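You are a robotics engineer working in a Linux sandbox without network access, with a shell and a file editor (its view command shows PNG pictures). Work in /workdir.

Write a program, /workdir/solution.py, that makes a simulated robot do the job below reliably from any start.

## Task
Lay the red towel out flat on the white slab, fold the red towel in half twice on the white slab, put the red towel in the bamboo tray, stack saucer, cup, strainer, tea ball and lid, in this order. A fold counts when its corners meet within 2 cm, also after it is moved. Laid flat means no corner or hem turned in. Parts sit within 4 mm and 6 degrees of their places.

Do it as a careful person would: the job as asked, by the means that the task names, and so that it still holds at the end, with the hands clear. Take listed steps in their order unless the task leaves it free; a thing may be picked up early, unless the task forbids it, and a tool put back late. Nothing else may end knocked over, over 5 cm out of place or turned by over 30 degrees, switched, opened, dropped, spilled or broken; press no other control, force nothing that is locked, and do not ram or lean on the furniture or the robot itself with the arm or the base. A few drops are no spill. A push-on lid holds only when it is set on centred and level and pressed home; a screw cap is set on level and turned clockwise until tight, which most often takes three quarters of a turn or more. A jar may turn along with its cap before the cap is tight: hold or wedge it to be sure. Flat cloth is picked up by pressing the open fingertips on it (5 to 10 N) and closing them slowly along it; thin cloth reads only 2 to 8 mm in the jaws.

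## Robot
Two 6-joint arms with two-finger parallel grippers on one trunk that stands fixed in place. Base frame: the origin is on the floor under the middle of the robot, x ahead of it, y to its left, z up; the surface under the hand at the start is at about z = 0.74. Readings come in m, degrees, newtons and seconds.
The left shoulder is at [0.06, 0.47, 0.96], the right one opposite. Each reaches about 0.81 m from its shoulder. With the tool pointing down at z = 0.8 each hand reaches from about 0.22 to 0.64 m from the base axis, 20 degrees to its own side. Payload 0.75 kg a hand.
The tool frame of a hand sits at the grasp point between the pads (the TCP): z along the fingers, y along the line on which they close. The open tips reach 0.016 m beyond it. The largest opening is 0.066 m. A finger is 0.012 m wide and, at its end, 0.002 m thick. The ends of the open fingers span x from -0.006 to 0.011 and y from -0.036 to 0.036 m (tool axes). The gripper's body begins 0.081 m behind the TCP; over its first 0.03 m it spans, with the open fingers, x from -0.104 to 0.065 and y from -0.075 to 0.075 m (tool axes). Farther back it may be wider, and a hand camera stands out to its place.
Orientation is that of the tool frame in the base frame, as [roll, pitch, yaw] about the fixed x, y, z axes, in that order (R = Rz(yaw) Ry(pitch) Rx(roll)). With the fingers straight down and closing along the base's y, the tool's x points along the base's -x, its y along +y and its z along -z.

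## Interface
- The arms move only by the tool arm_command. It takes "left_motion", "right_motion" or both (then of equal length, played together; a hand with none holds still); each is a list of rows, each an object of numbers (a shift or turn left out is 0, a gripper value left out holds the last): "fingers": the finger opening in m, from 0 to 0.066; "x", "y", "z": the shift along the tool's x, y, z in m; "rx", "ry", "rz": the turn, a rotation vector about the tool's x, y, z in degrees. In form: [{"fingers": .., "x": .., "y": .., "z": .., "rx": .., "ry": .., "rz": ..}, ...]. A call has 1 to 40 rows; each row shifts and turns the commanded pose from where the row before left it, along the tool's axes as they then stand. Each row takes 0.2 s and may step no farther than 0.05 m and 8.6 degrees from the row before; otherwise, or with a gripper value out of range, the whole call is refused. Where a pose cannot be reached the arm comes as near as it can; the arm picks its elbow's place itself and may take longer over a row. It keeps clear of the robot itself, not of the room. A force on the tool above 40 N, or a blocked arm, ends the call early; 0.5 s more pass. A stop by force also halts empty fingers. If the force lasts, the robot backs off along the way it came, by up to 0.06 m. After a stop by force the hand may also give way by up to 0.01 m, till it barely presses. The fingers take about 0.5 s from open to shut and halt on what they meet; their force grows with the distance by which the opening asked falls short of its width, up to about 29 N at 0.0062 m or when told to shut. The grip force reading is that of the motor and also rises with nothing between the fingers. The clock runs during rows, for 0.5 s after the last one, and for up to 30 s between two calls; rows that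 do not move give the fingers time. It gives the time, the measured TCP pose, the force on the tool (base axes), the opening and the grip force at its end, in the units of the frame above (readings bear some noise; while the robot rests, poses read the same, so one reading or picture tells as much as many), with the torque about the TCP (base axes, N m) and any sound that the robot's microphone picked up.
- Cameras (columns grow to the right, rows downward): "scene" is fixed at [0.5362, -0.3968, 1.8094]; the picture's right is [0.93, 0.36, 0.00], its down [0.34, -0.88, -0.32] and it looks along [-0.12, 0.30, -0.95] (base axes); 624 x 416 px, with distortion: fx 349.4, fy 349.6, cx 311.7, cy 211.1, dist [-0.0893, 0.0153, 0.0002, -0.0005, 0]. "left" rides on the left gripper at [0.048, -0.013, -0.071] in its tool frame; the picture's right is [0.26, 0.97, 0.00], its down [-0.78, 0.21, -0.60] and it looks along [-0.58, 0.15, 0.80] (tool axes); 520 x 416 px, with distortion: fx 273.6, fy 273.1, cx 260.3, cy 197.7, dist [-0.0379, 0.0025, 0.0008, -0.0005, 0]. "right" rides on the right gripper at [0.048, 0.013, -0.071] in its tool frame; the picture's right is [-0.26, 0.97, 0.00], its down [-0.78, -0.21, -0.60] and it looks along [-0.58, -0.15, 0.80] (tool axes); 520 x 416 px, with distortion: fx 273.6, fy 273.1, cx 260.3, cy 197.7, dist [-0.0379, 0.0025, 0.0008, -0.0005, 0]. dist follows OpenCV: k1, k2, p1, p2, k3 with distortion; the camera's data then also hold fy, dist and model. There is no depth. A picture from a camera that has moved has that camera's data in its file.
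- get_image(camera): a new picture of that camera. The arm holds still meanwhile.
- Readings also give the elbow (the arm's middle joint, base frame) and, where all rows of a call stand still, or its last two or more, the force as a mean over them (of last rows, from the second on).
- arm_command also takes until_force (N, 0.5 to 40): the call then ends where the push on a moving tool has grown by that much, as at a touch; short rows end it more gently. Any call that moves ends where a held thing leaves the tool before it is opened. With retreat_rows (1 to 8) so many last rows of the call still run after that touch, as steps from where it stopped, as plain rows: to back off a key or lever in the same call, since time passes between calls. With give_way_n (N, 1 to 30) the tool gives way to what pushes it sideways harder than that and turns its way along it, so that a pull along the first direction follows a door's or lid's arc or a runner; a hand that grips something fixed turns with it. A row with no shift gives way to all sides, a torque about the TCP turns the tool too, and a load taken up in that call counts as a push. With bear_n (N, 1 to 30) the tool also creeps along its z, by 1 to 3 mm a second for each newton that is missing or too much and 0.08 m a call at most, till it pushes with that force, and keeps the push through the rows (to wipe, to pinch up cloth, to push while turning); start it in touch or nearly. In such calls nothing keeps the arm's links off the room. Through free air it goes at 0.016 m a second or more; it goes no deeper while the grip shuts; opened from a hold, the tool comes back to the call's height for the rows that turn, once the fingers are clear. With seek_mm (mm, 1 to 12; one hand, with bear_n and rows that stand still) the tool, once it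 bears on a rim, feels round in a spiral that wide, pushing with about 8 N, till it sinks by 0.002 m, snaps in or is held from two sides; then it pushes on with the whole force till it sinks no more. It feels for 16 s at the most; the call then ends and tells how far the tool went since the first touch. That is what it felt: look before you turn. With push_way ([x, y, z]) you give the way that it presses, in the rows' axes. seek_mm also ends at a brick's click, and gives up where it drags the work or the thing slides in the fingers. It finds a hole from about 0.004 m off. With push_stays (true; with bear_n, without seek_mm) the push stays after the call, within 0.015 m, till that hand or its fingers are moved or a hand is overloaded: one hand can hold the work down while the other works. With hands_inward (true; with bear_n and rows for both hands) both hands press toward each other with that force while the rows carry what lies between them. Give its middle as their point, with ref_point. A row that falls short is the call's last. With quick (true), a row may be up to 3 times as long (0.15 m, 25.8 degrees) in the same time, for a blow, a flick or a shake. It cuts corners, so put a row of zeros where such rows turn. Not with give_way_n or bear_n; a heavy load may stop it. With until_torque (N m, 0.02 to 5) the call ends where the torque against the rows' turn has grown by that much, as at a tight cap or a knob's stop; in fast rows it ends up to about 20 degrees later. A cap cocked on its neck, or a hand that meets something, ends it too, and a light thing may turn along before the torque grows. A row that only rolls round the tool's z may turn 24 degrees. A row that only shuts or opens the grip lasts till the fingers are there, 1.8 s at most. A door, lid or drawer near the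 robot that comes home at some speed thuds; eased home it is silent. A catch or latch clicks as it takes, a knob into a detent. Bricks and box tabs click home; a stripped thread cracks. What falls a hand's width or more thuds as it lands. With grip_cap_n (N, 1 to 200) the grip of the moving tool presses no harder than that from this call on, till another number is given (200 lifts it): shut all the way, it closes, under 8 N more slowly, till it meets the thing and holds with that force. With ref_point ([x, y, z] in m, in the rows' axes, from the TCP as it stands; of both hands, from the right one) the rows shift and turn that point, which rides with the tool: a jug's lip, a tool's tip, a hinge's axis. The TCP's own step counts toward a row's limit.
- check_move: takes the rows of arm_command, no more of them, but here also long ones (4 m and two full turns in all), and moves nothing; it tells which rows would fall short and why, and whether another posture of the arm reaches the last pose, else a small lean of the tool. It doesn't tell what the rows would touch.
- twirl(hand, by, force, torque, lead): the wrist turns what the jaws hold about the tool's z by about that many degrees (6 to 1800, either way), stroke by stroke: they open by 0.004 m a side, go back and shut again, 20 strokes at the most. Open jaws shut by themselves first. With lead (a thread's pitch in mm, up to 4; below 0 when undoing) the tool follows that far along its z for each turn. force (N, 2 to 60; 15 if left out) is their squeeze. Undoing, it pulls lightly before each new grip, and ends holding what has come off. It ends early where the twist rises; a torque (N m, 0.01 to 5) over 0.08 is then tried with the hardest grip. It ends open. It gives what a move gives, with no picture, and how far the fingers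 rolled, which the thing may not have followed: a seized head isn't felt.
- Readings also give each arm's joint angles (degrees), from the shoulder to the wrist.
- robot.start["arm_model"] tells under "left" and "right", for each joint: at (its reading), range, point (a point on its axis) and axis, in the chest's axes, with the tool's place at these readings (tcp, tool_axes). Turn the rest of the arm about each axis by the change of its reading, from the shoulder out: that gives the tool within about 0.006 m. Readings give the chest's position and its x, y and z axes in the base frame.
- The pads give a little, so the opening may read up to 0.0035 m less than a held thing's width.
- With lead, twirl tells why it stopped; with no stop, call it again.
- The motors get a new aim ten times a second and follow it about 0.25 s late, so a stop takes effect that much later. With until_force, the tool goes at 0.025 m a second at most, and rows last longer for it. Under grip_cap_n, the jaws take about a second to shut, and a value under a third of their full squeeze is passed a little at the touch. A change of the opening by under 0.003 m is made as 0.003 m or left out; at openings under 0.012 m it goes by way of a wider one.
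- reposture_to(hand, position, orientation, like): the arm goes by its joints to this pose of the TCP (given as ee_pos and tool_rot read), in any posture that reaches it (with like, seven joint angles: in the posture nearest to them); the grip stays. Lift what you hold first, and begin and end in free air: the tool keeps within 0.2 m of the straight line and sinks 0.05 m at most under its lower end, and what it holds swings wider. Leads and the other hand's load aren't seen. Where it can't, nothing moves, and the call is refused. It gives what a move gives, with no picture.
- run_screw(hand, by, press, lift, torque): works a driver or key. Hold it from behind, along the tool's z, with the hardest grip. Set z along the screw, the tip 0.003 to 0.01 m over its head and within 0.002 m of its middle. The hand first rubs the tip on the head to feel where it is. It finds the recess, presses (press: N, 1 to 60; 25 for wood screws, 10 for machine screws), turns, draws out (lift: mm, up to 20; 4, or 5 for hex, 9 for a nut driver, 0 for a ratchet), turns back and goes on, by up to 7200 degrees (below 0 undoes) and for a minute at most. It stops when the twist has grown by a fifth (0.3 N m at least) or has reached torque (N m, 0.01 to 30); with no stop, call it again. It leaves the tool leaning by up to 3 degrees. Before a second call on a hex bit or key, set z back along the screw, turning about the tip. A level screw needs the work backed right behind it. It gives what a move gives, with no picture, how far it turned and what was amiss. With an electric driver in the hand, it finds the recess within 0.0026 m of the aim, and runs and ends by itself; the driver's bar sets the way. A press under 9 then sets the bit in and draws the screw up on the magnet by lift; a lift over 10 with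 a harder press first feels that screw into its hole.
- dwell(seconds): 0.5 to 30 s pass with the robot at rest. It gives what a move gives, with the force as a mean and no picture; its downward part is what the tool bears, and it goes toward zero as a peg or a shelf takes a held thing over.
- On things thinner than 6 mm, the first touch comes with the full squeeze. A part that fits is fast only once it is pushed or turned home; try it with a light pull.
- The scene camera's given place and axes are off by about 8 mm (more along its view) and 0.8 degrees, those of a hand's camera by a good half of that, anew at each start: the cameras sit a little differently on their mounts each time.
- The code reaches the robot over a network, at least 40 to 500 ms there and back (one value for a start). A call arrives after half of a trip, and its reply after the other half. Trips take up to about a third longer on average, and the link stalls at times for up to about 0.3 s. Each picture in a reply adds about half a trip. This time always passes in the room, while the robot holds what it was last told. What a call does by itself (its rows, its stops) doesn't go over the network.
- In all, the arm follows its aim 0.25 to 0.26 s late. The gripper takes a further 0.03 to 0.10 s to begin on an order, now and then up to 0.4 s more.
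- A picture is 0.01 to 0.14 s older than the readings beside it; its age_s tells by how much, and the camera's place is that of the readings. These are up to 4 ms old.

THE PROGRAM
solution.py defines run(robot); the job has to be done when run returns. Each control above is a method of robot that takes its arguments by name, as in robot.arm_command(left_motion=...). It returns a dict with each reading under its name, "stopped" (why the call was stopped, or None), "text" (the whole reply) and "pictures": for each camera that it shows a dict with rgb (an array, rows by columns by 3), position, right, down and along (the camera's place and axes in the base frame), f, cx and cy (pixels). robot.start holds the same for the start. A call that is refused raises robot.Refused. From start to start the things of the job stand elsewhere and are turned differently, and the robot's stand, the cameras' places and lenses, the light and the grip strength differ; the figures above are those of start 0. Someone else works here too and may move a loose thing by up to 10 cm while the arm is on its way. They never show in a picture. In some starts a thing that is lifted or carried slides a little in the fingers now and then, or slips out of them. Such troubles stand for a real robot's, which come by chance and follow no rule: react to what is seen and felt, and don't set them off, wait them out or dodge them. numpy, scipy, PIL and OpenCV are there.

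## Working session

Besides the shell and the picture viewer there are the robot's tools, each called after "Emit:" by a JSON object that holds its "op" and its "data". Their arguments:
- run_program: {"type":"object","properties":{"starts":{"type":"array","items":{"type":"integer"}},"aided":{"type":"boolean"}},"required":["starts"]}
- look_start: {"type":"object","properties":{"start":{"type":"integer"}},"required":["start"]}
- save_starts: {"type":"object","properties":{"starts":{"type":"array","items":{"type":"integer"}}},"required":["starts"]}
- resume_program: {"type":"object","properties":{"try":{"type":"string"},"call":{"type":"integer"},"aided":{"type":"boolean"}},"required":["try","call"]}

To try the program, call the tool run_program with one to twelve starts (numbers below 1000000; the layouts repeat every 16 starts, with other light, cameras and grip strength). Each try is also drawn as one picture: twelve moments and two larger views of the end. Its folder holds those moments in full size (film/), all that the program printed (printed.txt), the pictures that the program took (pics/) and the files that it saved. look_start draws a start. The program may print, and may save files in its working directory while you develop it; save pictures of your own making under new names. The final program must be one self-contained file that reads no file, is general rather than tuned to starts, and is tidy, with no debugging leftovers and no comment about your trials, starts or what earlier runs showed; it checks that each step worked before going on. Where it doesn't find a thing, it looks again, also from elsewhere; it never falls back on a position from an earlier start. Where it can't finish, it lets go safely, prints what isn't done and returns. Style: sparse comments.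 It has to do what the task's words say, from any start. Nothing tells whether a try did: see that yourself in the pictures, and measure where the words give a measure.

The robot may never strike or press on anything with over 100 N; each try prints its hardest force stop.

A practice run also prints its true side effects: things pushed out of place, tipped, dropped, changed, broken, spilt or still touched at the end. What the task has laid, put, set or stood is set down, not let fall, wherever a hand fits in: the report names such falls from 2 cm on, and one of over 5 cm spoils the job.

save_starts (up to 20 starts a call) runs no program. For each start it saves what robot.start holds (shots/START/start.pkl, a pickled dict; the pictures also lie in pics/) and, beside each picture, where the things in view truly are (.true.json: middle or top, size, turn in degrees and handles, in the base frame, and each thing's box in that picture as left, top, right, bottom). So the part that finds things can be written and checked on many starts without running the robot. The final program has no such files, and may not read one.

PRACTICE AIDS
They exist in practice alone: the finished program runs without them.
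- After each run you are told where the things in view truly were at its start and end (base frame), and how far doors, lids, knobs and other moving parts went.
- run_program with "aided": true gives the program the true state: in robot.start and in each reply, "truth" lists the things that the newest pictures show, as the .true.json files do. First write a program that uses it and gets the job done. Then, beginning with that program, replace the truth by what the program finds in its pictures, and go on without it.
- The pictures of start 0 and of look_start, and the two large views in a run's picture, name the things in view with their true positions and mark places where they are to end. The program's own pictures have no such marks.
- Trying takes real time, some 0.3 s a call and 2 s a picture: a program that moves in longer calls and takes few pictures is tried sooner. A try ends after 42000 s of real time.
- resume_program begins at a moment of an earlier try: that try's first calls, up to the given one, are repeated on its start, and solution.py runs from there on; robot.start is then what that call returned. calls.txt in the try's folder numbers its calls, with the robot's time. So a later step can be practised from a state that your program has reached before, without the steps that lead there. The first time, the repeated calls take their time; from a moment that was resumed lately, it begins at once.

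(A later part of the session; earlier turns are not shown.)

View /workdir/v/m.png

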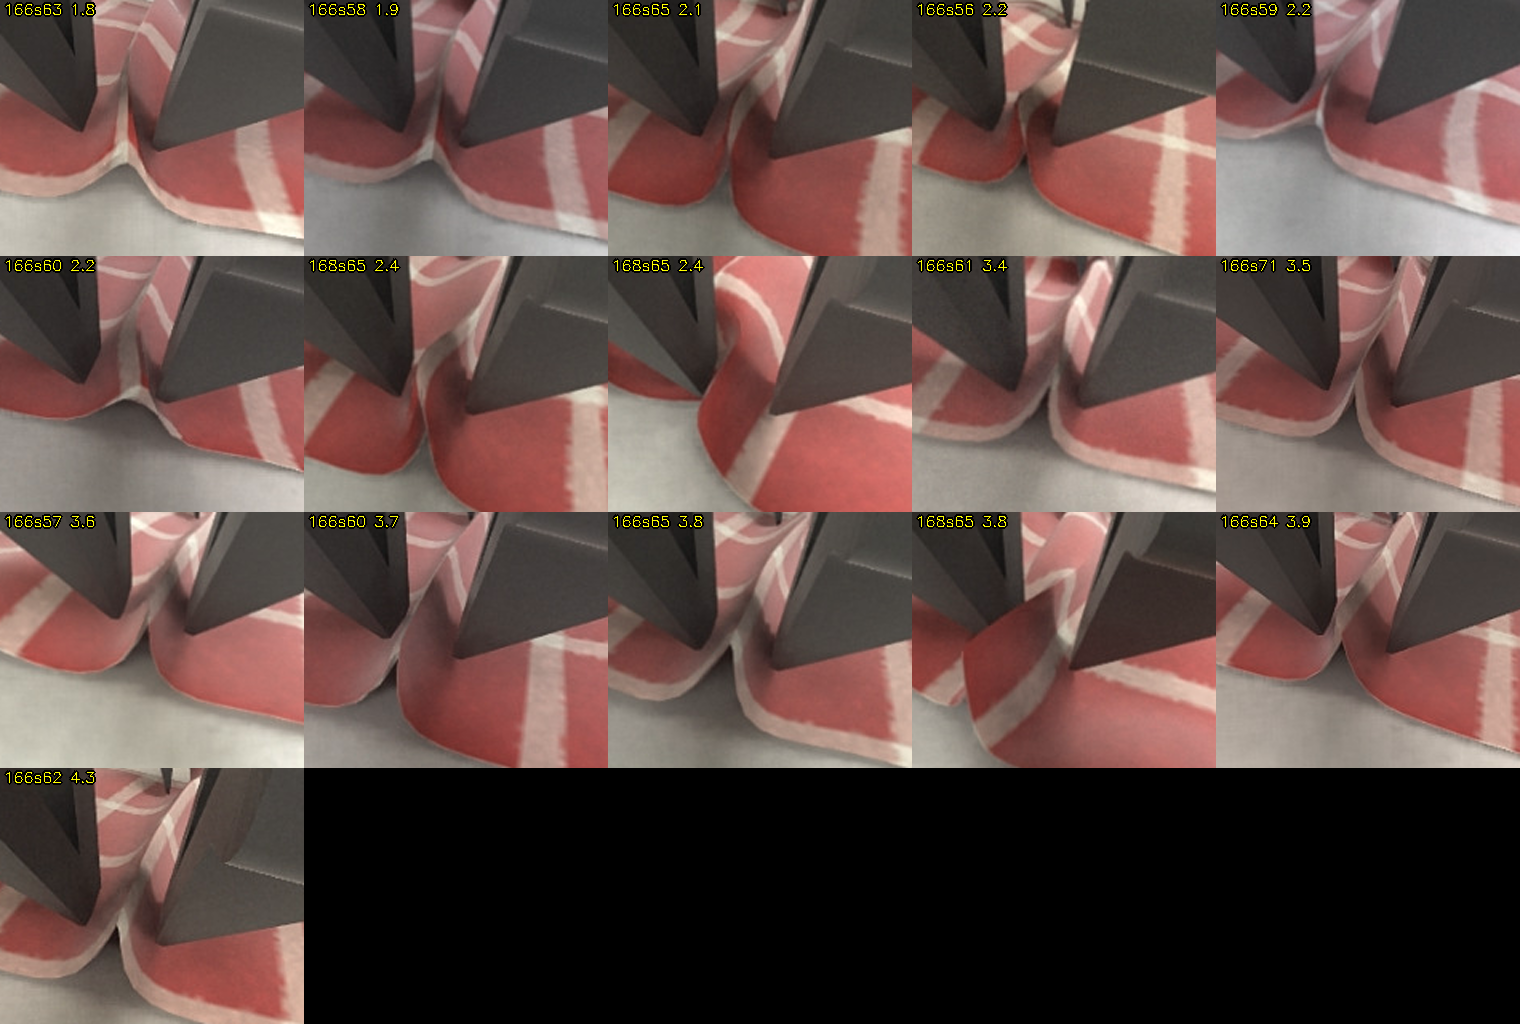

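```bash
cd /workdir && ls && wc -c src/*.py | tail -80 && cat mk.sh
```

```text
__pycache__
after.py
an1.py
an2.py
an3.py
an4.py
an5.py
an6.py
an7.py
an8.py
bl.py
bl2.py
both.py
callat.py
cat2.py
chain.py
corners.pkl
corners.py
crop.py
cz.py
d1.py
d2.py
d3.py
dog.txt
dry.py
ears.py
ed.py
f1.py
f2.sh
first.py
first2.py
firsts.py
fz.py
g.py
hg.py
hs.py
hv.py
hz.py
ir.py
k1.py
lay.py
lib.py
mk.sh
mont.py
moved.py
off.py
old
p2.py
p3.py
p3.sh
p4.py
pick.py
pics
pin.py
pv.py
raw.py
runs
sh.py
shots
solution.py
src
start0
sum.py
sum.sh
sw.py
t1.py
t10.py
t11.py
t12.py
t13.py
t14.py
t15.py
t16.py
t17.py
t2.py
t3.py
t4.py
t5.py
t6.py
t7.py
t8.py
t9.py
tl.py
tv.py
v
variant.txt
wid.py
z.py
zh.py
zs.py
zz.py
 13702 src/base.py
  5883 src/calib.py
  5622 src/cam.py
  8835 src/cloth.py
 10745 src/dev.py
  1236 src/e1.py
  1282 src/e10.py
  1923 src/e11.py
  1999 src/e12.py
   905 src/e13.py
  1896 src/e14.py
  1536 src/e15.py
  1955 src/e16.py
  2155 src/e17.py
  1187 src/e18.py
  1097 src/e19.py
  2986 src/e2.py
  1085 src/e20.py
   825 src/e21.py
  2277 src/e22.py
  1813 src/e23.py
  1347 src/e24.py
   552 src/e25.py
  1947 src/e26.py
  1319 src/e27.py
   807 src/e28.py
  1317 src/e29.py
  1001 src/e3.py
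  1395 src/e30.py
  1407 src/e31.py
   944 src/e32.py
  2394 src/e33.py
   927 src/e34.py
   121 src/e35.py
  1312 src/e36.py
  1291 src/e4.py
   329 src/e40.py
   545 src/e41.py
  1501 src/e42.py
   772 src/e43.py
  2038 src/e44.py
   776 src/e45.py
   313 src/e46.py
  1711 src/e47.py
  2727 src/e48.py
   320 src/e49.py
  2224 src/e5.py
  1494 src/e50.py
  1916 src/e51.py
  2146 src/e52.py
  2181 src/e53.py
   224 src/e54.py
  1046 src/e55.py
  2442 src/e56.py
   478 src/e57.py
  1043 src/e58.py
   225 src/e59.py
  2422 src/e6.py
   219 src/e60.py
  1120 src/e61.py
   468 src/e62.py
   848 src/e63.py
  1249 src/e7.py
  1905 src/e8.py
   300 src/e9.py
 19240 src/flat.py
  4015 src/fold.py
  8987 src/fold_old.py
  2028 src/main.py
 10079 src/parts.py
  6582 src/ridge.py
 14642 src/tea.py
 14895 src/tea_roll.py
  6733 src/towel.py
  3504 src/tray.py
  3366 src/x.py
218078 total
#!/bin/bash
cd /workdir; f=""; for n in "$@"; do f="$f src/$n.py"; done; cat $f > solution.py; python3 -m py_compile solution.py && date
```

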